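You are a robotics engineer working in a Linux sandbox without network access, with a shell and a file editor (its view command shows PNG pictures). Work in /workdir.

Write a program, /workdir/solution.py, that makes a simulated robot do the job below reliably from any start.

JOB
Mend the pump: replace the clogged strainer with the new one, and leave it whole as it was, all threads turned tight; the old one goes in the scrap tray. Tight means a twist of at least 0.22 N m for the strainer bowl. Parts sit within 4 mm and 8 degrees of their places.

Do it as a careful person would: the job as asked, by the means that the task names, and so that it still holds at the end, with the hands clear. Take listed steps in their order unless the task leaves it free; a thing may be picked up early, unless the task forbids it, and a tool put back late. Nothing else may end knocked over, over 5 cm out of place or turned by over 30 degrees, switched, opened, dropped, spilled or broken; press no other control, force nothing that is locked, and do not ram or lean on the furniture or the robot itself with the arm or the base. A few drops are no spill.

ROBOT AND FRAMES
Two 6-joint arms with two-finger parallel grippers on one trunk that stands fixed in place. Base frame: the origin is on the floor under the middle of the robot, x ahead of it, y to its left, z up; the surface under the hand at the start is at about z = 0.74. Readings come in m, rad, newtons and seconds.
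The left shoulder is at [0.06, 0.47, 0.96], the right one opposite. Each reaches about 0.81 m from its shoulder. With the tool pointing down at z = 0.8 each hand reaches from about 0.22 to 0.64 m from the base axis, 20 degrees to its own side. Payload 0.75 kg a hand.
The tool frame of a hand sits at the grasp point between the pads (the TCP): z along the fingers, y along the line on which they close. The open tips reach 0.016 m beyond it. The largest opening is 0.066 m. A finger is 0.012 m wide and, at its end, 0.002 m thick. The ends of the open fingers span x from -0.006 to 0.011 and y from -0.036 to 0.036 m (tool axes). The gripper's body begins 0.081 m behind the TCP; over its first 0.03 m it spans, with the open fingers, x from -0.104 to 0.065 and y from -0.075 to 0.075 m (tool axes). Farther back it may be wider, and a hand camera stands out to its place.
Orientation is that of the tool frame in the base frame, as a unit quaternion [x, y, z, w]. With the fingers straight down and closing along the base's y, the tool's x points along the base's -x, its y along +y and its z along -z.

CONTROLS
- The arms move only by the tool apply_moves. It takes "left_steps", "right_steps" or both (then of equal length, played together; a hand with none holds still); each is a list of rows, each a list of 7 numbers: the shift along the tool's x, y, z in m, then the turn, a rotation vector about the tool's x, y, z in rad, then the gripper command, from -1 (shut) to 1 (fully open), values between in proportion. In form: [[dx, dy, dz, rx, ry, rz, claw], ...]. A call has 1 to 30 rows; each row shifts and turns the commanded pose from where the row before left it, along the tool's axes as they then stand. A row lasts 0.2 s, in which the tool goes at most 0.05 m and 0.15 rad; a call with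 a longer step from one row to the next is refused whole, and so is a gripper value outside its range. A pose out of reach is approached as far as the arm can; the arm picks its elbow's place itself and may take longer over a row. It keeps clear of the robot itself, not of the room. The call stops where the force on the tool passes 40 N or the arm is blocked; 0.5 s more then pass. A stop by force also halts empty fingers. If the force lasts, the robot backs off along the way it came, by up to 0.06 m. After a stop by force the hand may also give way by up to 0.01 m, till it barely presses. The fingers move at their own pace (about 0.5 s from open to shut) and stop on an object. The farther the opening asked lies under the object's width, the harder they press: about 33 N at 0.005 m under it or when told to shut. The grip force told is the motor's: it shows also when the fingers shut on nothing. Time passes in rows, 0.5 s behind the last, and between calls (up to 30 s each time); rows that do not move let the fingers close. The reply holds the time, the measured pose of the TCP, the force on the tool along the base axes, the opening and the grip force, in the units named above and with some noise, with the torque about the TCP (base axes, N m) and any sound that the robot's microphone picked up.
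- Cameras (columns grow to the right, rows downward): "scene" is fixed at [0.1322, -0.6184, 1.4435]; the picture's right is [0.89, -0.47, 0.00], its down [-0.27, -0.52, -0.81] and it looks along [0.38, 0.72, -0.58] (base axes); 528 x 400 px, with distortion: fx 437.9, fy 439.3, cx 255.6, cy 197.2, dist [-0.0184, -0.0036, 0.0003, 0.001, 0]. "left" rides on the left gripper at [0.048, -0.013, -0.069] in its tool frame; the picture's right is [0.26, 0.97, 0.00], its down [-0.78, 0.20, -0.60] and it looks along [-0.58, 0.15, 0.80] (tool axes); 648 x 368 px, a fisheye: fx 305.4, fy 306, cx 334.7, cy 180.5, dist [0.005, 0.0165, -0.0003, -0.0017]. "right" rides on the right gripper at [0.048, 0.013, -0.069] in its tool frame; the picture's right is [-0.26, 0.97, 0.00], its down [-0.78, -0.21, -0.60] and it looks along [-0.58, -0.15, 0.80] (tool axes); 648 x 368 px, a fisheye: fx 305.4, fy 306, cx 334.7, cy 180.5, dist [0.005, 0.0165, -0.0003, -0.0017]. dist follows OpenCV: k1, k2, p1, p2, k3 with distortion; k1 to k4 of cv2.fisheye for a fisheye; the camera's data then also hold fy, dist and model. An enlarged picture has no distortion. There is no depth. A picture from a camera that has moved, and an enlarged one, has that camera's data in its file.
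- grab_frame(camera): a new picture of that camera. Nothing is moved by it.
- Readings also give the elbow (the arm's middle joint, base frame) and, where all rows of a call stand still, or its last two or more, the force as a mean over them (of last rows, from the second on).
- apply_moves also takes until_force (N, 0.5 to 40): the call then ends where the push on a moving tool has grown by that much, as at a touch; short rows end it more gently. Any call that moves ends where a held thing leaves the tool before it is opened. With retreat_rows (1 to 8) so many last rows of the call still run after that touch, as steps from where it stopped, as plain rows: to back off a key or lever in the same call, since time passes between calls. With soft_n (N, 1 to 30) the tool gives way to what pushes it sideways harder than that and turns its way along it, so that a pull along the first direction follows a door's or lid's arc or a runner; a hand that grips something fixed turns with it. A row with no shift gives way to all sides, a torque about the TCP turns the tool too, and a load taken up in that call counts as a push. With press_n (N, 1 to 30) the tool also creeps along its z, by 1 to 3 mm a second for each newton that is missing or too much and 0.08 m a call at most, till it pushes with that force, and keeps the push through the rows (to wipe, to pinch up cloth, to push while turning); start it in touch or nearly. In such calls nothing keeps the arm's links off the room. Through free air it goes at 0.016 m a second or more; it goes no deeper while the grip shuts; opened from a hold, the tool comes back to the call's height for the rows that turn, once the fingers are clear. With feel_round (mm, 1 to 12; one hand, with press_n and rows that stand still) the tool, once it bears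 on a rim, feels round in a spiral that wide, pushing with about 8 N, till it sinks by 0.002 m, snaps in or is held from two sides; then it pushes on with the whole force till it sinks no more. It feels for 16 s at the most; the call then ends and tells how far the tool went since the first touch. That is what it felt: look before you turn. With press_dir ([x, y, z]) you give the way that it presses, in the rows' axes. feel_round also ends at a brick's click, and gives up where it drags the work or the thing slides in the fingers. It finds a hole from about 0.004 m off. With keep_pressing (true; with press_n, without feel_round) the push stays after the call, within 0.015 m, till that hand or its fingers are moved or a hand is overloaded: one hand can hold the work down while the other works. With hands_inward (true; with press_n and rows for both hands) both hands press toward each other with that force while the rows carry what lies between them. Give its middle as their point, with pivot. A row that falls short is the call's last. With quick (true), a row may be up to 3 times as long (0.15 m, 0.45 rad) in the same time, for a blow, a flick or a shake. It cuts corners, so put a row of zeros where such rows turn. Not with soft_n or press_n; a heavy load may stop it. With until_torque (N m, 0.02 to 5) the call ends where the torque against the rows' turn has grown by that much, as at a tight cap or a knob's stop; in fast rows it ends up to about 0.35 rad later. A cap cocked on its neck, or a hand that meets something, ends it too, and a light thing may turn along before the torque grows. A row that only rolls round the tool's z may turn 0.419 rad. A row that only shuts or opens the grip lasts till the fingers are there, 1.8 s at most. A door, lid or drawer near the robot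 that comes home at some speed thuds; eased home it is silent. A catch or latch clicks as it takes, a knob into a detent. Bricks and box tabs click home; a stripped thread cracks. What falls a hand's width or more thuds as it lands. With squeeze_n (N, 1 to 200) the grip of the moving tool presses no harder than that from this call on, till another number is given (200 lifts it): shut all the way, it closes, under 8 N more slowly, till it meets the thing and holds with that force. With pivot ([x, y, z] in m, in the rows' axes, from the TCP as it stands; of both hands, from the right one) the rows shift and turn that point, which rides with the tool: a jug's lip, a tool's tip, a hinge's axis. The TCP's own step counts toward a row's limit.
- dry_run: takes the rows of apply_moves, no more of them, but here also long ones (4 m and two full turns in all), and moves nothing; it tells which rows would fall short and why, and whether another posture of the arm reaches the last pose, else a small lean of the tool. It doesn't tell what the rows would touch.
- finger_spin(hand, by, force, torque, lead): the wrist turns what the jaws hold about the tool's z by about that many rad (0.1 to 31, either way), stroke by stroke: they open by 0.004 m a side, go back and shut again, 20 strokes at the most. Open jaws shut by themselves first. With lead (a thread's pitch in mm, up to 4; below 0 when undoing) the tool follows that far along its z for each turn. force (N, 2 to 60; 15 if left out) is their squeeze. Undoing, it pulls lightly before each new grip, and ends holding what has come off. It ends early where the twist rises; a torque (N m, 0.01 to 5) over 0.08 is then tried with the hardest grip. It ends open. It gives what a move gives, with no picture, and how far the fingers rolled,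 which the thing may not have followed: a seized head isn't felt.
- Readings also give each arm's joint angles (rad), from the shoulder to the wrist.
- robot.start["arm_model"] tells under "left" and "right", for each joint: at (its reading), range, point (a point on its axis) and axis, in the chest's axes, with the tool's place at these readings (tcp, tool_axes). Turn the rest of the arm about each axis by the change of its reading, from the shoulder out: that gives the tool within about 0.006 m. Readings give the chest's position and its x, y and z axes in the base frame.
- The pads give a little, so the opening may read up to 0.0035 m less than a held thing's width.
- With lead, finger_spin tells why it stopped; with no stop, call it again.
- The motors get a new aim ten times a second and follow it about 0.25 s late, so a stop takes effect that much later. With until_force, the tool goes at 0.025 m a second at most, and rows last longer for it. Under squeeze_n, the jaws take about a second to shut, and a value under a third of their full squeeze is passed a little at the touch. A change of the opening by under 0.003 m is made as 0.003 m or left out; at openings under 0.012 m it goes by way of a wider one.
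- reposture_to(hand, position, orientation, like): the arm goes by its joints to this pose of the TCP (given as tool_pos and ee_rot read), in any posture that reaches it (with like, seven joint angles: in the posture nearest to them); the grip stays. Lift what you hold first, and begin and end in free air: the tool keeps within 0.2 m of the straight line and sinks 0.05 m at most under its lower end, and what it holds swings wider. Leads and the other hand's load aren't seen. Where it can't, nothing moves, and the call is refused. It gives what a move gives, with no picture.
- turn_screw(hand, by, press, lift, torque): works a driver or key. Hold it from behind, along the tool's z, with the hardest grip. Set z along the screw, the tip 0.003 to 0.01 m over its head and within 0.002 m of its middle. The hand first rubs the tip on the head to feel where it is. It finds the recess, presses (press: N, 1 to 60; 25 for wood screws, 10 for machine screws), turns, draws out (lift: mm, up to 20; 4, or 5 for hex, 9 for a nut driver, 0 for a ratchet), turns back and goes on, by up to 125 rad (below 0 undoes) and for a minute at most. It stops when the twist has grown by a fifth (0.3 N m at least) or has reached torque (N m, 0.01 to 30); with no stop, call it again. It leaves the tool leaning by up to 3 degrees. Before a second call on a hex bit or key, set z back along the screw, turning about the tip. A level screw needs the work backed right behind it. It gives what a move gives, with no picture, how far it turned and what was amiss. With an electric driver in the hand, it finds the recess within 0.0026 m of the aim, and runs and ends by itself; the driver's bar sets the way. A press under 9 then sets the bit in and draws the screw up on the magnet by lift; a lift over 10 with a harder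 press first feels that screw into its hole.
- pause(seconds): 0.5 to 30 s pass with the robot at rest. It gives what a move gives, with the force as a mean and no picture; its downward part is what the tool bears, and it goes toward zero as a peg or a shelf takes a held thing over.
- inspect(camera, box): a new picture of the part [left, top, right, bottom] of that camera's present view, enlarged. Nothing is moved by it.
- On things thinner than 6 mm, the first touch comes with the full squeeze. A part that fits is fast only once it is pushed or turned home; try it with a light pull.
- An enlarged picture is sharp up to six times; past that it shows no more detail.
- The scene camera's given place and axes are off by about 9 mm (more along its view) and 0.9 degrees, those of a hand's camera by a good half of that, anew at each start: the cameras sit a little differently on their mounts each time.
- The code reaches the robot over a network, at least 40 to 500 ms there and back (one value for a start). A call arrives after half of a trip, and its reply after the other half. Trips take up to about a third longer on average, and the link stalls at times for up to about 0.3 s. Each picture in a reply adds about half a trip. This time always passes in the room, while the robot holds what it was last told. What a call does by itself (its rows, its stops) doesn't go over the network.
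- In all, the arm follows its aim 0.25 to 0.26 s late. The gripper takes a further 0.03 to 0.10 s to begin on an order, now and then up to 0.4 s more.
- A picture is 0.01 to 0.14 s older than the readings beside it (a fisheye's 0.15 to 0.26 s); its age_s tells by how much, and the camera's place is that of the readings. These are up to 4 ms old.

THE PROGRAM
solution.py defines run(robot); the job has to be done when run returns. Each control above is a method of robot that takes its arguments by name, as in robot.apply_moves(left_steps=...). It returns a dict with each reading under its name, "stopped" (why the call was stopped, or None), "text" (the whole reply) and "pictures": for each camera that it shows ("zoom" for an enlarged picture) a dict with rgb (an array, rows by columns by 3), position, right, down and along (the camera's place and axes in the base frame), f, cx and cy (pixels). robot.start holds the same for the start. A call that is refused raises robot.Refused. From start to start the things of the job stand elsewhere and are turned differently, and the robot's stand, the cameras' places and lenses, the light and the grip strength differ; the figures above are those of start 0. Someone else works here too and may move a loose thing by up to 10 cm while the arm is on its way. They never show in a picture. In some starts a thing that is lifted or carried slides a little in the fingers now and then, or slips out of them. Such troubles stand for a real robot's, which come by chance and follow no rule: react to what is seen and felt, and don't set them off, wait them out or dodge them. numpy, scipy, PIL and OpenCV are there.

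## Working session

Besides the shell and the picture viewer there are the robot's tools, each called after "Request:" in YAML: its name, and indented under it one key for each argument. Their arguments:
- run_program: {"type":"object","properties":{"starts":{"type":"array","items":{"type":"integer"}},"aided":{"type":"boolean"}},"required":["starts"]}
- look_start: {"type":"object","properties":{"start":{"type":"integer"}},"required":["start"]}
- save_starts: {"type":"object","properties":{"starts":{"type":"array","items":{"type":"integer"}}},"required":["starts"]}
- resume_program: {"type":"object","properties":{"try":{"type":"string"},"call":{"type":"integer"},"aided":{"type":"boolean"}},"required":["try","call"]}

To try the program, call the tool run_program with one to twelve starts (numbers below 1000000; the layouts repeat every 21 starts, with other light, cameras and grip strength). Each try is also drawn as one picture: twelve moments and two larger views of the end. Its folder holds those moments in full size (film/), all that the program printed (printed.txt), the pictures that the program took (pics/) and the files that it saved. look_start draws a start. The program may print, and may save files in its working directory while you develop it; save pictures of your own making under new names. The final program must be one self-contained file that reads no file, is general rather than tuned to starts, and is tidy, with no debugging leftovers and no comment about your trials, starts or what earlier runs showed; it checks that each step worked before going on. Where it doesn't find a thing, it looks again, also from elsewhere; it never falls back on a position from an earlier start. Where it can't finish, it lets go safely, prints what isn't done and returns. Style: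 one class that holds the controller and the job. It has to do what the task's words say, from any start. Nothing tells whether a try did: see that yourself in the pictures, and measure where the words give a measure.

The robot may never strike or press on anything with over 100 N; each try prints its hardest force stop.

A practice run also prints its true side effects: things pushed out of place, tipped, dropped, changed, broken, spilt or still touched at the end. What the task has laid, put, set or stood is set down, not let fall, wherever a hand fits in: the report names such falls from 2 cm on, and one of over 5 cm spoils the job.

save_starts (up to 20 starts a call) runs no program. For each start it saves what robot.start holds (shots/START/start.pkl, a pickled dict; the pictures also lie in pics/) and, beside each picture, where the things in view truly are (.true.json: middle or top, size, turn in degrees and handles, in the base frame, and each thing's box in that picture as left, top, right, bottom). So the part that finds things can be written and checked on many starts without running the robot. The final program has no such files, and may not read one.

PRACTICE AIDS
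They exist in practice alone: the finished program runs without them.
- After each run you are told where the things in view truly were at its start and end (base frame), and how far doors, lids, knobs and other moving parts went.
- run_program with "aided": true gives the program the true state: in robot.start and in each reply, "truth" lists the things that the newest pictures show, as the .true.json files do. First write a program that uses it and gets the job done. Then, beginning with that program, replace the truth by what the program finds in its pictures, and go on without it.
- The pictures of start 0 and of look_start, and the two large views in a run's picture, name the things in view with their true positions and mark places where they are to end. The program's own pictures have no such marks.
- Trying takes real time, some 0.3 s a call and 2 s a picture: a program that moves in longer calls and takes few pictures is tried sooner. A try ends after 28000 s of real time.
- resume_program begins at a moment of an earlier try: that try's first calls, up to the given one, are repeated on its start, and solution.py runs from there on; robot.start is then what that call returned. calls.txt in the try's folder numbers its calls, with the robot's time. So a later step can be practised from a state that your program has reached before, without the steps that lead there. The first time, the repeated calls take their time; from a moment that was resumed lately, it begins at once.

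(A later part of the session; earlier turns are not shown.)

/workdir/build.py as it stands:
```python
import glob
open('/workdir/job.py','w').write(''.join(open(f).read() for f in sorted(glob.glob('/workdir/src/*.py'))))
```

Request:
run_program:
  starts: [8,9,10,11,12,13]
  aided: true

```text
start 8: the program ran to its end; ended at 2681 s after 735 calls; force stops 0; side effects: none; picture: runs/047_start8/film.png
truly, at the start (base frame, m): new strainer middle [0.456, 0.084, 0.775], turned 35.0 degrees; sealing disc middle [0.509, 0.156, 0.885], turned -45.0 degrees; strainer bowl middle [0.509, 0.156, 0.86], turned -45.0 degrees; clogged strainer middle [0.509, 0.156, 0.844], turned -45.0 degrees; scrap top [0.637, -0.122, 0.744], turned -12.0 degrees; paint feed pump middle [0.482, 0.291, 0.835], turned -45.0 degrees
truly, at the end (base frame, m): new strainer middle [0.456, 0.084, 0.775], turned 35.0 degrees; sealing disc middle [0.51, 0.155, 0.885], turned -46.0 degrees; spring middle [0.51, 0.155, 0.903], turned -46.0 degrees; strainer bowl middle [0.453, 0.218, 0.791], turned -64.0 degrees; clogged strainer middle [0.51, 0.155, 0.844], turned -46.0 degrees; scrap top [0.637, -0.122, 0.744], turned -12.0 degrees; paint feed pump middle [0.482, 0.291, 0.835], turned -45.0 degrees
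  INJECT drop bowl [0.428, 0.207, 0.963]
Setback: the bowl slipped out of the fingers.
Setback: the bowl is not to be seen.
Setback: the bowl is not to be seen.
Setback: the bowl is not to be seen.
Setback: the bowl is not to be seen.
Setback: the bowl is not to be seen.
Setback: the bowl is not to be seen.
Setback: the bowl is not to be seen.
Setback: the bowl is not to be seen.
Not done: set aside (bowl), set aside (spring), set aside (sealing disc), scrap (old strainer), refit (new str

start 9: the program ran to its end; ended at 4145 s after 1495 calls; force stops 0; side effects: none; picture: runs/047_start9/film.png
truly, at the start (base frame, m): new strainer middle [0.36, -0.03, 0.775], turned -42.0 degrees; sealing disc middle [0.42, 0.2, 0.885], turned -90.0 degrees; strainer bowl middle [0.42, 0.2, 0.86], turned -90.0 degrees; clogged strainer middle [0.42, 0.2, 0.844], turned -90.0 degrees; scrap top [0.426, -0.199, 0.744], turned -87.0 degrees; paint feed pump middle [0.497, 0.315, 0.835], turned -90.0 degrees; scrap tray middle [0.426, -0.199, 0.755], turned -87.0 degrees
truly, at the end (base frame, m): new strainer middle [0.42, 0.2, 0.844], turned -20.0 degrees; sealing disc middle [0.421, 0.2, 0.885], turned 105.0 degrees; spring middle [0.421, 0.201, 0.903], turned 34.0 degrees; strainer bowl middle [0.387, 0.475, 0.766], turned 12.0 degrees; clogged strainer middle [0.426, -0.208, 0.779], turned -139.0 degrees; scrap top [0.426, -0.199, 0.744], turned -87.0 degrees; paint feed pump middle [0.497, 0.315, 0.835], turned -90.0 degrees
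  INJECT drop bowl [0.345, 0.267, 0.975]
Setback: the bowl slipped out of the fingers.
  INJECT drop sealing disc [0.413, 0.2, 0.922]
Setback: the sealing disc slipped out of the fingers.
  INJECT drop old strainer [0.289, 0.039, 0.872]
Setback: the old strainer slipped out of the fingers.
  INJECT drop new strainer [0.334, 0.024, 0.777]
  INJECT drop spring [0.306, 0.286, 0.96]
Setback: the spring slipped out of the fingers.
Setback: the bowl could not be passed on.
Setback: the bowl is not where it should be.
Setback: the bowl is not where it should be.
Setback: the bowl could not be passed on.
Setback: the bowl could not be passed on.
Setback: the bowl is not where it should be.
Setback: the bowl is not where it should be.
Setback: the bowl is not where it should be.
Setback: the bowl is not where it should be.
Not done: refit (bowl), tighten (bowl), check scrap (old strainer).

start 10: the program ran to its end; ended at 2659 s after 885 calls; force stops 0; side effects: none; picture: runs/047_start10/film.png
truly, at the start (base frame, m): new strainer middle [0.278, 0.182, 0.775], turned -89.0 degrees; sealing disc middle [0.368, 0.226, 0.885], turned -45.0 degrees; strainer bowl middle [0.368, 0.226, 0.86], turned -45.0 degrees; clogged strainer middle [0.368, 0.226, 0.844], turned -45.0 degrees; scrap top [0.485, 0.003, 0.744], turned -40.0 degrees; paint feed pump middle [0.341, 0.362, 0.835], turned -45.0 degrees
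truly, at the end (base frame, m): new strainer middle [0.368, 0.226, 0.844], turned -12.0 degrees; sealing disc middle [0.368, 0.226, 0.885], turned -46.0 degrees; spring middle [0.368, 0.226, 0.903], turned -66.0 degrees; strainer bowl middle [0.325, 0.292, 0.795], turned 16.0 degrees; clogged strainer middle [0.477, 0.016, 0.779], turned -57.0 degrees; scrap top [0.485, 0.003, 0.744], turned -40.0 degrees; paint feed pump middle [0.341, 0.362, 0.835], turned -45.0 degrees
  INJECT drop bowl [0.259, 0.291, 0.905]
Setback: the bowl slipped out of the fingers.
Setback: the bowl is not to be seen.
Setback: the bowl is not to be seen.
Setback: the bowl is not to be seen.
Setback: the bowl is not to be seen.
Setback: the bowl is not to be seen.
Setback: the bowl is not to be seen.
Setback: the bowl is not to be seen.
Setback: the bowl is not to be seen.
Not done: refit (bowl), tighten (bowl), check scrap (old strainer).

start 11: the program ran to its end; ended at 2788 s after 945 calls; force stops 0; side effects: none; picture: runs/047_start11/film.png
truly, at the start (base frame, m): new strainer middle [0.432, -0.154, 0.775], turned 164.0 degrees; sealing disc middle [0.37, -0.05, 0.885], turned -90.0 degrees; strainer bowl middle [0.37, -0.05, 0.86], turned -90.0 degrees; clogged strainer middle [0.37, -0.05, 0.844], turned -90.0 degrees; scrap top [0.327, -0.365, 0.744], turned -111.0 degrees; paint feed pump middle [0.447, 0.065, 0.835], turned -90.0 degrees; pump leaflet middle [0.628, -0.325, 0.873], turned -92.0 degrees; scrap tray middle [0.327, -0.365, 0.755], turned -111.0 degrees
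truly, at the end (base frame, m): new strainer middle [0.37, -0.049, 0.844], turned 9.0 degrees; sealing disc middle [0.37, -0.049, 0.885], turned -87.0 degrees; strainer bowl middle [0.37, -0.05, 0.86], turned 54.0 degrees; clogged strainer middle [0.323, -0.363, 0.779], turned 2.0 degrees; scrap top [0.326, -0.364, 0.744], turned -111.0 degrees; scrap tray middle [0.326, -0.364, 0.755], turned -111.0 degrees
  INJECT drop old strainer [0.351, -0.067, 0.956]
Setback: the old strainer slipped out of the fingers.
Setback: the bowl is too near the old strainer.
Setback: the bowl slipped out of the fingers.
  INJECT drop new strainer [0.425, -0.153, 0.792]
Setback: the new strainer slipped out of the fingers.
  INJECT drop bowl [0.342, -0.397, 0.935]
Setback: the bowl slipped out of the fingers.
Setback: the bowl is not where it should be.
Setback: the bowl is not where it should be.
Setback: the bowl is not where it should be.
Setback: the bowl is not where it should be.
Setback: the bowl is not where it should be.
Setback: the bowl is not where it should be.
The bowl is tight with 0.43 N m and stands 0.6 mm over its seat.

start 12: the program ran to its end; ended at 1204 s after 500 calls; force stops 0; side effects: none; picture: runs/047_start12/film.png
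truly, at the start (base frame, m): new strainer middle [0.436, 0.014, 0.775], turned 100.0 degrees; sealing disc middle [0.47, 0.15, 0.885], turned -90.0 degrees; strainer bowl middle [0.47, 0.15, 0.86], turned -90.0 degrees; clogged strainer middle [0.47, 0.15, 0.844], turned -90.0 degrees; scrap top [0.422, -0.226, 0.744], turned -103.0 degrees; paint feed pump middle [0.547, 0.265, 0.835], turned -90.0 degrees; scrap tray middle [0.422, -0.226, 0.755], turned -103.0 degrees
truly, at the end (base frame, m): new strainer middle [0.471, 0.149, 0.844], turned 102.0 degrees; sealing disc middle [0.471, 0.149, 0.885], turned -88.0 degrees; strainer bowl middle [0.47, 0.15, 0.86], turned -19.0 degrees; clogged strainer middle [0.417, -0.234, 0.779], turned -136.0 degrees; scrap top [0.422, -0.226, 0.744], turned -103.0 degrees
  INJECT drop old strainer [0.471, 0.15, 0.905]
Setback: the old strainer slipped out of the fingers.
  INJECT drop new strainer [0.416, 0.055, 0.777]
The bowl is tight with 0.45 N m and stands 1.4 mm over its seat.

start 13: the program ran to its end; ended at 1614 s after 703 calls; force stops 0; side effects: fp bowl is still touched; picture: runs/047_start13/film.png
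truly, at the start (base frame, m): new strainer middle [0.51, 0.038, 0.775], turned -177.0 degrees; sealing disc middle [0.42, 0.3, 0.885], turned -90.0 degrees; strainer bowl middle [0.42, 0.3, 0.86], turned -90.0 degrees; clogged strainer middle [0.42, 0.3, 0.844], turned -90.0 degrees; scrap top [0.349, -0.077, 0.744], turned -60.0 degrees; paint feed pump middle [0.497, 0.415, 0.835], turned -90.0 degrees
truly, at the end (base frame, m): new strainer middle [0.419, 0.301, 0.844], turned -99.0 degrees; sealing disc middle [0.421, 0.299, 0.885], turned -98.0 degrees; spring middle [0.373, 0.346, 0.752], turned -143.0 degrees; strainer bowl middle [0.237, 0.469, 1.046], turned -17.0 degrees; clogged strainer middle [0.329, -0.049, 0.779], turned -127.0 degrees; scrap top [0.349, -0.077, 0.744], turned -60.0 degrees; paint feed pump middle [0.497, 0.415, 0.835], turned -90.0 degrees
  INJECT drop old strainer [0.42, 0.3, 0.882]
Setback: the old strainer slipped out of the fingers.
  INJECT drop spring [0.421, 0.301, 0.947]
Setback: the spring slipped out of the fingers.
Setback: the bowl did not go home on the rod.
Setback: the bowl did not go home on the rod.
Setback: the bowl did not go home on the rod.
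Setback: the bowl did not go home on the rod.
Setback: the bowl did not go home on the rod.
Setback: the bowl did not go home on the rod.
Setback: the bowl did not go home on the rod.
Setback: the bowl did not go home on the rod.
Setback: the bowl did not go home on the rod.
Not done: refit (bowl), tighten (bowl), check scrap (old strainer).
```

```bash
cd /workdir && ls && wc -l src/*.py && wc -l runs/047_start13/log.txt && ls runs/047_start13 | head -80
```

```text
__pycache__
box.py
build.py
cal3.pkl
cal4.pkl
core.py
data.py
dev.py
dev_all.py
dev_drop.py
dev_r.py
dev_rand.py
dev_rod.py
devc.py
dims.py
dv.py
e1.py
e2.py
e3.py
ed.py
fr.py
fr2.py
fr3.py
job.py
job_042.py
kin.py
mont.py
off.py
ortho.py
pics
plot.py
runs
sc.py
sfm.py
shots
sm.sh
solution.py
src
src_bak1
src_bak2
start0
t1.py
t10.py
t11.py
t12.py
t13.py
t14.py
t15.py
t16.py
t17.py
t18.py
t19.py
t2.py
t20.py
t21.py
t22.py
t23.py
t24.py
t25.py
t26.py
t27.py
t28.py
t29.py
t3.py
t4.py
t5.py
t6.py
t7.py
t8.py
t9.py
viz.py
which
  175 src/00_head.py
  150 src/10_motion.py
  127 src/20_pictures.py
   45 src/30_bench.py
   92 src/31_map.py
   88 src/40_fit.py
   53 src/41_lying.py
  156 src/50_plan.py
  120 src/55_find.py
  237 src/60_hands.py
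  148 src/70_job.py
 1391 total
269 runs/047_start13/log.txt
calls.txt
film
film.png
fit00.jpg
fit00.pkl
fit01.jpg
fit01.pkl
fit02.jpg
fit02.pkl
fit03.jpg
fit03.pkl
fit04.jpg
fit04.pkl
fit05.jpg
fit05.pkl
fit06.jpg
fit06.pkl
fit07.jpg
fit07.pkl
fit08.jpg
fit08.pkl
fit09.jpg
fit09.pkl
fit10.jpg
fit10.pkl
fit11.jpg
fit11.pkl
fit12.jpg
fit12.pkl
fit13.jpg
fit13.pkl
fit14.jpg
fit14.pkl
fit15.jpg
fit15.pkl
fit16.jpg
fit16.pkl
fit17.jpg
fit17.pkl
fit18.jpg
fit18.pkl
fit19.jpg
fit19.pkl
fit20.jpg
fit20.pkl
fit21.jpg
fit21.pkl
fit22.jpg
fit22.pkl
fit23.jpg
fit23.pkl
fit24.jpg
fit24.pkl
fit25.jpg
fit25.pkl
fit26.jpg
fit26.pkl
fit27.jpg
fit27.pkl
fit28.jpg
fit28.pkl
fit29.jpg
fit29.pkl
fit30.jpg
fit30.pkl
fit31.jpg
fit31.pkl
fit32.jpg
fit32.pkl
fit33.jpg
fit33.pkl
fit34.jpg
fit34.pkl
fit35.jpg
fit35.pkl
fit36.jpg
fit36.pkl
fit37.jpg
fit37.pkl
fit38.jpg
```

```bash
cd /workdir && python3 build.py && sed -n 1,420p job.py
```

```text
"""Replace the clogged strainer of the paint feed pump.

The arms calibrate themselves from their own pictures, map the bench, take the bowl, spring, disc and
old strainer off the rod, put the old strainer in the scrap tray, and build the pump up again.
A part's pose has its origin in the middle of the part's top face and its z axis out of that face.
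"""
from collections import namedtuple
from contextlib import suppress
from itertools import islice, product
from types import SimpleNamespace

import cv2
import numpy as np
from scipy.optimize import least_squares
from scipy.spatial.transform import Rotation

UP = np.array([0.0, 0.0, 1.0])
SIDE = {'left': 1.0, 'right': -1.0}
JOINTS = [0, 1, 3, 4, 5, 6]
# Lag of each joint behind its aim: a fixed share and one that grows with the tool's lever arm.
FRICTION = np.array([[2.5, 2.7, 7.3, 1.8, 3.2, 3.8], [0, 34, 0, 0, 0, 0]]) / 1000
SAG = np.array([[0, -3.8, 4.6, 0, 2.3, 0], [0, 60, 0, 0, 30, 0]]) / 1000
LINK, WRIST, REACH, MAX_ROLL, MAX_OPENING = 0.303, 0.2, 0.59, 2.65, 0.066
# Corners of a finger in the tool frame, y counted outward from its pad.
FINGER = [(x, y, z) for xs, out, z in [((-0.004, 0.009), 0.004, 0.019), ((-0.015, 0.008), 0.03, -0.032), ((-0.028, 0.03), 0.024, -0.048),
                                       ((-0.028, 0.025), 0.024, -0.07)] for x in xs for y in (-0.002, out)]
# The corners of the open fingertips that stand out in a hand's pictures.
TIPS = np.array([(0.0087, -0.033, 0.016), (0.0087, 0.033, 0.016)])
# Balls (x, y, z, radius) that enclose a finger and the rest of the hand.
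FINGER_BALLS = [(0.002, 0.002, 0.01, 0.007), (0.002, 0.005, -0.01, 0.013), (0.001, 0.008, -0.032, 0.02), (0, 0.01, -0.056, 0.025)]
HAND_BALLS = [(0, y, -0.1, 0.028) for y in (-0.054, -0.018, 0.018, 0.054)] + [
    (-0.078, 0, -0.115, 0.037), (-0.04, 0, -0.115, 0.036), (0.056, 0, -0.085, 0.028), (0, 0, -0.15, 0.045), (0, 0, -0.2, 0.05)]
# A way to hold a part: the angle between the fingers and its axis, and the end that they take.
Hold = namedtuple('Hold', 'hand pitch at_foot', defaults=(0.0, False))
# Such angles for a part that stands, to stand a lying one up, and to take a lying one from above.
PITCHES, SLANT, ACROSS = (0.0, 0.15, 0.3, 0.45, 0.6, 0.75, 0.9, -0.3, -0.6), -0.75, (-1.57, 1.57, -1.1, 1.1, -2.04, 2.04)
# Room wanted round the hand; the last resorts use up what its enclosing balls have to spare.
GAPS, LAST_RESORTS = (0.015, 0.007, 0.001), (-0.004, -0.009)
VEERS, RETRIES = (0.0, 0.8, -0.8), 8
WIDE = (100, 0, 548, 368)
CELL = 0.002
GRID = np.stack(np.meshgrid(np.arange(0.16, 0.86, CELL), np.arange(-0.6, 0.6, CELL), indexing='ij'), axis=-1)

BOWL, SPRING, DISC, OLD, NEW = 'bowl', 'spring', 'sealing disc', 'old strainer', 'new strainer'
# top: height of the top face over the bench when fitted; depth: how far under that face the fingers cross the part's axis,
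# and pad: how far beyond the grasp point they do; rims: (depth, radius, arc) of the circles that show as edges from the top,
# and bands: (depth, radius) of those that show from the side; walls: (from depth, to depth, radius).
STRAINER = dict(radius=0.015, hole=0.0076, height=0.07, top=0.139, depth=0.015, pad=0.005, squeeze=20,
                rims=[(0, 0.015, 'all'), (0, 0.0076, 'all'), (0.07, 0.015, 'near')],
                bands=[(0, 0.015), (0.07, 0.015)], walls=[(0.005, 0.07, 0.0148)])
PARTS = {
    BOWL: SimpleNamespace(radius=0.0255, hole=0, height=0.129, top=0.184, depth=0.012, pad=0.0, squeeze=200, colour='grey',
                          rims=[(0.001, 0.0257, 'far'), (0.0225, 0.026, 'near'), (0.107, 0.0224, 'near'), (0.129, 0.0257, 'near')],
                          bands=[(0, 0.025), (0.0225, 0.026), (0.11, 0.0257), (0.129, 0.0257)],
                          walls=[(0.002, 0.022, 0.026), (0.113, 0.129, 0.0257)]),
    SPRING: SimpleNamespace(radius=0.0118, hole=0.0094, height=0.024, top=0.175, depth=0.011, pad=0.008, squeeze=20, colour='white',
                            rims=[(0.0015, 0.0116, 'far'), (0.0015, 0.0093, 'all'), (0.022, 0.0116, 'near')],
                            bands=[(0.001, 0.0114), (0.023, 0.0114)], walls=[(0.003, 0.022, 0.0116)]),
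    DISC: SimpleNamespace(radius=0.0175, hole=0.0076, height=0.012, top=0.151, depth=0.004, pad=0.011, squeeze=20, colour='red',
                          rims=[(0, 0.0175, 'all'), (0, 0.0076, 'all'), (0.012, 0.0175, 'near')],
                          bands=[(0, 0.0175), (0.012, 0.0175)], walls=[(0, 0.012, 0.0175)]),
    OLD: SimpleNamespace(colour='teal', **STRAINER),
    NEW: SimpleNamespace(colour='white', **STRAINER),
}
ROD_TOP, ROD_RADIUS, THREAD_LENGTH, THREAD_LEAD = 0.167, 0.007, 0.009, 0.003 / (2 * np.pi)
# Twists as read, which hold up to 0.1 N m of the wrist's own friction, and the wrist's range for a stroke.
SNUG, ENOUGH, TIGHT, STROKE = 0.17, 0.32, 0.42, 5.0
# Boxes (low corner, high corner) round the pump, from the foot of its rod: x to the back, y along the motor.
PUMP = [((-0.037, -0.037, 0), (0.06, 0.037, 0.056)), ((0.005, -0.062, 0), (0.04, 0.062, 0.045)),
        ((0.06, -0.045, 0), (0.195, 0.295, 0.16)), ((0.08, -0.04, 0), (0.17, 0.25, 0.193))]
# The leaflet leans back from this foot by this angle, beside the pump.
LEAFLET_FOOT, LEAFLET_LEAN, LEAFLET = (0.168, -0.05, 0), 0.52, ((0, -0.43, 0), (0.1, 0, 0.31))
PLATFORM = ((-0.3, -0.6, 0), (0.2, 0.6, 0.86))
TRAY_FLOOR, TRAY_RIM, PEG_BOARD = 0.004, 0.03, 0.008


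def turn(vector):
    return cv2.Rodrigues(np.array(vector, float))[0]


def rotvec(matrix):
    return Rotation.from_matrix(matrix).as_rotvec()


def unit(vectors):
    return vectors / np.linalg.norm(vectors, axis=-1, keepdims=True)


def frame(position, rotation=np.eye(3)):
    out = np.eye(4)
    out[:3, :3], out[:3, 3] = rotation, position
    return out


def apply(pose, points):
    return np.asarray(points) @ pose[:3, :3].T + pose[:3, 3]


def raised(pose, height):
    return frame(UP * height) @ pose


def spun(pose, angle):
    return pose @ frame(np.zeros(3), turn(UP * angle))


def downward(position, yaw=0.0, pitch=0.0, roll=0.0):
    """Tool pose with the fingers down and the camera facing `yaw`; `pitch` swings the fingers that way."""
    return frame(position, turn(UP * yaw) @ np.diag([-1.0, 1.0, -1.0]) @ turn([0, -pitch, 0]) @ turn([roll, 0, 0]))


def lying(name, ground, heading, slope=0.0):
    """The pose of a part that lies over a point of the ground, its top end toward `heading` and its x axis up."""
    part = PARTS[name]
    middle = ground + UP * (part.radius + abs(slope) * part.height / 2)
    return frame(middle, turn(UP * (heading + np.pi)) @ turn([0, slope - np.pi / 2, 0])) @ frame(UP * part.height / 2)


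def middle_of(name, pose):
    return apply(pose, UP * -PARTS[name].height / 2)


def grip_frame(name, hold=Hold(None)):
    """Where a part lies in the tool frame when it is taken in a hold."""
    part = PARTS[name]
    depth = part.height - part.depth if hold.at_foot else part.depth
    return frame(UP * part.pad) @ np.linalg.inv(downward(UP * -depth, np.pi * (hold.pitch > 1), hold.pitch))


def gape(name):
    """How far the fingers open round a part."""
    return min(2 * PARTS[name].radius + 0.018, MAX_OPENING)


def stands(pose):
    return pose[2, 2] > 0.7


def alike(name, pose):
    """The poses in which a part looks the same: turned about its axis if it stands, end for end if it lies."""
    if stands(pose):
        return [spun(pose, yaw) for yaw in np.arange(36) * np.pi / 18]
    return [pose] if name == BOWL else [pose, pose @ frame(UP * -PARTS[name].height, turn([np.pi, 0, 0]))]


def ramp(value, low, high):
    return np.clip((value - low) / (high - low), 0, 1)


class PumpRepair:
    def __init__(self, robot):
        self.robot = robot
        self.state = dict(robot.start)
        self.offsets = {hand: np.zeros(6) for hand in SIDE}
        self.command = {hand: self.tool(hand) for hand in SIDE}
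        self.mount = {hand: np.linalg.inv(self.tool(hand)) @ self.given(robot.start['pictures'][hand]) for hand in SIDE}
        self.camera = dict(self.mount)
        self.width = dict.fromkeys(SIDE, MAX_OPENING)
        self.gape = MAX_OPENING
        self.adrift = set()
        self.busy = self.main = None
        self.views = []
        self.table = 0.74
        self.table_tint = self.bare = self.pump = self.tray = None
        self.fitted = [OLD, DISC, SPRING, BOWL]
        self.rise = dict.fromkeys(PARTS, 0.0)
        self.where = {}
        self.held = self.astray = None
        self.shifted = {}
        self.wound = 0.0
        self.setbacks = 0
        self.todo = [('calibrate_arm', 'left'), ('calibrate_arm', 'right'), ('find_things', 'bench'),
                     ('set_aside', BOWL), ('set_aside', SPRING), ('set_aside', DISC), ('scrap', OLD),
                     ('refit', NEW), ('refit', DISC), ('refit', SPRING), ('refit', BOWL), ('tighten', BOWL), ('check_scrap', OLD)]

    # ---- kinematics

    def forward(self, hand, q):
        """Tool pose and Jacobian at joint angles q."""
        model = self.robot.start['arm_model'][hand]
        moved = frame(self.robot.start['chest position'])
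        axes, points = [], []
        for angle, joint in zip(q, JOINTS):
            axis, point = unit(np.array(model['axis'][joint])), np.array(model['point'][joint])
            axes.append(moved[:3, :3] @ axis)
            points.append(apply(moved, point))
            rotation = turn(axis * (angle - model['at'][joint]))
            moved = moved @ frame(point - rotation @ point, rotation)
        left, _, right = np.linalg.svd(np.transpose(model['tool_axes']))
        tool = moved @ frame(model['tcp'], left @ right)
        return tool, np.vstack([np.cross(axes, tool[:3, 3] - np.array(points)).T, np.transpose(axes)])

    def inverse(self, hand, tool, seed):
        q = np.array(seed, float)
        for _ in range(60):
            now, jacobian = self.forward(hand, q)
            error = np.r_[tool[:3, 3] - now[:3, 3], rotvec(tool[:3, :3] @ now[:3, :3].T)]
            if np.abs(error).max() < 1e-6:
                return q
            step = np.linalg.solve(jacobian.T @ jacobian + 1e-7 * np.eye(6), jacobian.T @ error)
            q += step * min(1.0, 0.3 / np.abs(step).max())
            q[2] = max(q[2], 0.1)
        raise RuntimeError(f'the {hand} hand cannot reach {tool[:3, 3].round(3)}')

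    def posture(self, hand, tool):
        """The elbow-up joint angles of a pose, with the wrist's roll in its middle turn."""
        bearing = self.bearing(hand, tool[:3, 3] - WRIST * tool[:3, 2])
        roll = np.angle(complex(tool[1, 1], -tool[0, 1]) * np.exp(-1j * bearing))
        q = self.inverse(hand, tool, [-bearing, 0.4, 1.2, 0.0, 1.3, roll])
        if q[4] < 0:
            q[3:] = q[3] + np.pi, -q[4], q[5] + np.pi
        return np.angle(np.exp(1j * q))

    def joints(self, hand):
        return np.array(self.state[hand + '_joint angles'])[JOINTS] + self.offsets[hand]

    def tool(self, hand):
        return self.forward(hand, self.joints(hand))[0]

    def shoulder(self, hand):
        return np.add(self.robot.start['chest position'], self.robot.start['arm_model'][hand]['point'][1])

    def bearing(self, hand, point):
        away = point - self.shoulder(hand)
        return np.arctan2(away[1], away[0])

    def stretch(self, hand, tools):
        """Distance from the shoulder to the wrist."""
        return np.linalg.norm(tools[..., :3, 3] - WRIST * tools[..., :3, 2] - self.shoulder(hand), axis=-1)

    # ---- motion

    def aim(self, hand, q, way=0):
        """The pose to command for a posture: it leads each joint by its sag and, along its way, by its friction."""
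        lever = -self.forward(hand, q)[1][2]
        lead = way * (FRICTION[0] + FRICTION[1] * lever) - (SAG[0] + SAG[1] * lever)
        return self.forward(hand, q + lead - self.offsets[hand])[0]

    def anchor(self, hand):
        """Give the arm an absolute aim where it stands, so that the relative rows start from a known pose."""
        here = self.aim(hand, self.joints(hand))
        position, orientation = here[:3, 3].round(4), Rotation.from_matrix(here[:3, :3]).as_quat().round(4)
        try:
            self.state.update(self.robot.reposture_to(hand=hand, position=position.tolist(), orientation=orientation.tolist(),
                                                      like=self.state[hand + '_joint angles']))
            self.command[hand] = frame(position, Rotation.from_quat(orientation).as_matrix())
            self.adrift.discard(hand)
        except self.robot.Refused:
            self.adrift.add(hand)

    def send(self, hand, commands, **options):
        """Command a series of poses; return why the robot stopped short, or None."""
        rows, claw = [], 2 * self.width[hand] / MAX_OPENING - 1
        for command in commands:
            step = np.linalg.inv(self.command[hand]) @ command
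            row = np.r_[step[:3, 3], rotvec(step[:3, :3]), claw].round(4)
            rows.append(row.tolist())
            self.command[hand] = self.command[hand] @ frame(row[:3], turn(row[3:6]))
        self.state.update(self.robot.apply_moves(**{hand + '_steps': rows}, **options))
        stopped = self.state['stopped']
        if stopped:
            self.command[hand] = self.forward(hand, self.joints(hand) - self.offsets[hand])[0]
        if stopped or hand in self.adrift:
            self.anchor(hand)
        self.check_grip()
        return stopped

    def follow(self, hand, path):
        steps = np.diff(path, axis=0)
        ways = np.sign(steps) * (np.abs(steps) > 0.001 / len(steps))
        commands = [self.aim(hand, q, way) for q, way in [*zip(path[1:], ways), *[(path[-1], ways[-1])] * 2, (path[-1], 0)]]
        for i in range(0, len(commands), 30):
            stopped = self.send(hand, commands[i:i + 30])
            if stopped:
                raise RuntimeError(f'the {hand} hand was stopped: {stopped}')

    def line(self, hand, q, goal, step):
        """Joint path along a straight line from posture q to a pose."""
        start = self.forward(hand, q)[0]
        shift, spin = goal[:3, 3] - start[:3, 3], rotvec(goal[:3, :3] @ start[:3, :3].T)
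        count = int(max(np.linalg.norm(shift) / step, np.linalg.norm(spin) / 0.1)) + 1
        path = [q]
        for share in np.arange(1, count + 1) / count:
            path.append(self.inverse(hand, frame(start[:3, 3] + shift * share, turn(spin * share) @ start[:3, :3]), path[-1]))
        return path

    def move(self, hand, *goals, step=0.02):
        path = [self.joints(hand)]
        for goal in goals:
            path += self.line(hand, path[-1], goal, step)[1:]
        self.follow(hand, path)

    def settle(self, hand, goal, tolerance=0.001):
        trim = np.zeros(3)
        for _ in range(4):
            miss = self.tool(hand)[:3, 3] - goal[:3, 3]
            if np.linalg.norm(miss * [1, 1, 0.5]) < tolerance:
                return
            trim -= 0.3 * np.clip(miss, -0.003, 0.003)
            self.move(hand, frame(trim) @ goal)

    def lower(self, hand, goal):
        """Go gently down to a pose, a second time if the arm lags; return how far above it the tool stays."""
        for extra in (0.0, 0.001):
            self.move(hand, raised(goal, -extra), step=0.003)
            lag = self.tool(hand)[2, 3] - goal[2, 3]
            if lag < 0.004:
                break
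        return lag

    def ease_down(self, hand, goal):
        """Lower to a pose; where the tool catches, lift it, correct its drift and try again. Tell whether it got there."""
        trim = np.zeros(3)
        for _ in range(2):
            if self.lower(hand, frame(trim) @ goal) < 0.0055:
                return True
            miss = (self.tool(hand) - goal)[:3, 3]
            trim[:2] -= 0.7 * np.clip(miss[:2], -0.003, 0.003)
            self.move(hand, frame(trim) @ raised(goal, miss[2] + 0.005), step=0.003)
        return self.lower(hand, frame(trim) @ goal) < 0.006

    def set_width(self, hand, width, squeeze=200):
        self.width[hand] = min(width, MAX_OPENING)
        self.send(hand, [self.command[hand]], squeeze_n=squeeze)

    # ---- pictures

    @staticmethod
    def given(picture):
        return frame(picture['position'], turn(rotvec(np.c_[picture['right'], picture['down'], picture['along']])))

    def look(self, hand, box=WIDE):
        self.state.update(self.robot.pause(seconds=0.5))
        self.check_grip()
        picture = self.robot.inspect(camera=hand, box=[int(round(edge)) for edge in box])['pictures']['zoom']
        view = SimpleNamespace(hand=hand, rgb=picture['rgb'], f=picture['f'], middle=np.array([picture['cx'], picture['cy']]),
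                               given=self.given(picture), reading=self.joints(hand) - self.offsets[hand],
                               width=self.state[hand + '_opening'], load=self.load(hand), cache={})
        return self.pose_view(view)

    def pose_view(self, view):
        hand = view.hand
        view.q = self.inverse(hand, view.given @ np.linalg.inv(self.mount[hand]), view.reading)
        view.tool = self.forward(hand, view.q + self.offsets[hand])[0]
        view.camera = view.tool @ self.camera[hand]
        return view

    def look_at(self, hand, name, pose, margin):
        """An enlarged picture of a part and a margin round it."""
        lens, part = self.robot.start['pictures'][hand], PARTS[name]
        ends = apply(np.linalg.inv(self.tool(hand) @ self.camera[hand]) @ pose, [(0, 0, 0), (0, 0, -part.height)])
        pixels = [lens['cx'], lens['cy']] + lens['f'] * np.arccos(unit(ends)[:, 2:]) * unit(ends[:, :2])
        radii = lens['f'] * (part.radius + margin) / np.linalg.norm(ends, axis=1, keepdims=True)
        low, high, size = (pixels - radii).min(0), (pixels + radii).max(0), np.array(lens['rgb'].shape[1::-1])
        half = np.clip((high - low).max() / 2, 40, size[1] / 2)
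        middle = np.clip((low + high) / 2, half, size - half)
        view = self.look(hand, np.r_[middle - half, middle + half])
        if part.top < ROD_TOP and np.linalg.norm(pose[:3, 3] - self.seat(name)[:3, 3]) < 0.015:
            end = [(ROD_RADIUS * np.cos(angle), ROD_RADIUS * np.sin(angle), z) for angle in np.arange(0, 6.3, 0.4) for z in (part.top, ROD_TOP)]
            self.hide(view, apply(self.pump, end))
        return view

    @staticmethod
    def project(view, points):
        local = apply(np.linalg.inv(view.camera), points)
        return local[..., :2] / np.maximum(local[..., 2:], 1e-3) * view.f + view.middle

    def sample(self, view, image, points):
        """Values of a picture-sized image at a two-dimensional array of points; zero outside the picture."""
        return cv2.remap(image, self.project(view, points).astype(np.float32), None, cv2.INTER_LINEAR)

    # ---- calibration

    def survey(self, hand):
        """Pictures of the bench from postures that turn every joint; other ones after a setback."""
        side, extra, views = SIDE[hand], 0.012 * self.setbacks, []
        for x, y, height, yaw, pitch, roll in [
                (0.30, 0.12, 0.34, -0.3, 0.0, 0.0), (0.27, 0.06, 0.29, 0.2, -0.35, 0.0), (0.38, 0.12, 0.28, 0.5, 0.0, 0.0),
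                (0.44, 0.20, 0.29, -0.2, 0.35, 0.0), (0.40, 0.16, 0.27, -0.9, 0.0, 0.0), (0.30, 0.10, 0.26, -0.5, -0.1, 0.3),
                (0.28, 0.22, 0.26, -0.4, 0.45, 0.0), (0.27, 0.24, 0.36, -0.5, -0.3, 0.0), (0.40, 0.32, 0.34, -1.0, 0.0, 0.0),
                (0.33, 0.30, 0.30, -0.3, 0.0, -0.3), (0.32, 0.20, 0.26, 0.2, 0.0, 0.0), (0.32, 0.20, 0.32, -0.5, -0.2, 0.0)]:
            tool = downward([x + extra, y * side, self.table + height + extra], yaw * side, pitch, roll * side)
            self.travel(hand, self.within_reach(hand, tool))
            views.append(self.look(hand))
        return views

    @staticmethod
    def matches(views):
        """Rows of (view, other view, ray, other ray) for features that two pictures share."""
        sift, matcher = cv2.SIFT_create(1200, contrastThreshold=0.015, enable_precise_upscale=True), cv2.BFMatcher()
        features, pairs = [], []
        for view in views:
            points, codes = sift.detectAndCompute(cv2.cvtColor(view.rgb, cv2.COLOR_RGB2GRAY), None)
            flat = (cv2.KeyPoint_convert(points) - view.middle) / view.f
            features.append((unit(np.c_[flat, np.ones(len(flat))]), np.sqrt(codes / codes.sum(1, keepdims=True))))
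        for i, (rays, codes) in enumerate(features):
            for j, (other_rays, other_codes) in enumerate(features[:i]):
                found = [(rays[a.queryIdx], other_rays[a.trainIdx]) for a, b in matcher.knnMatch(codes, other_codes, k=2)
                         if a.distance < 0.75 * b.distance]
                if len(found) >= 15:
                    pairs += [(i, j, *u, *v) for u, v in found if np.linalg.norm(u - v) > 0.01]
        return np.array(pairs)

    def tip_rays(self, views):
        """The rays from a hand's camera to the corners of its fingertips, which stay dark in all its pictures."""
        light, view, rays = np.sort([view.rgb.max(-1) for view in views], axis=0)[-3], views[0], []
        for tip in TIPS:
            middle = self.project(view, apply(view.tool, tip))
            crop = cv2.resize(cv2.getRectSubPix(light, (110, 110), tuple(middle)), None, fx=4, fy=4, interpolation=cv2.INTER_CUBIC)
            labels = cv2.connectedComponents(cv2.threshold(crop, 0, 1, cv2.THRESH_BINARY_INV | cv2.THRESH_OTSU)[1])[1]
            pixels = np.argwhere(labels == 1 + np.bincount(labels.ravel(), minlength=2)[1:].argmax())[:, ::-1]
            outward = pixels @ [-0.6 * np.sign(tip[1]), -1]
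            corner = middle + (pixels[outward >= outward.max() - 1.5].mean(0) - 219.5) / 4
            rays.append(unit(np.r_[(corner - view.middle) / view.f, 1]))
        return np.array(rays)

    def calibrate(self, hand, views):
        """Find the joint offsets and the camera mount that make the matched rays of all pictures meet and fit the fingertips."""
        mounts = np.array([np.linalg.inv(self.forward(hand, view.reading)[0]) @ view.given for view in views])
        mount = self.mount[hand] = frame(np.median(mounts[:, :3, 3], axis=0), Rotation.from_matrix(mounts[:, :3, :3]).mean().as_matrix())
```

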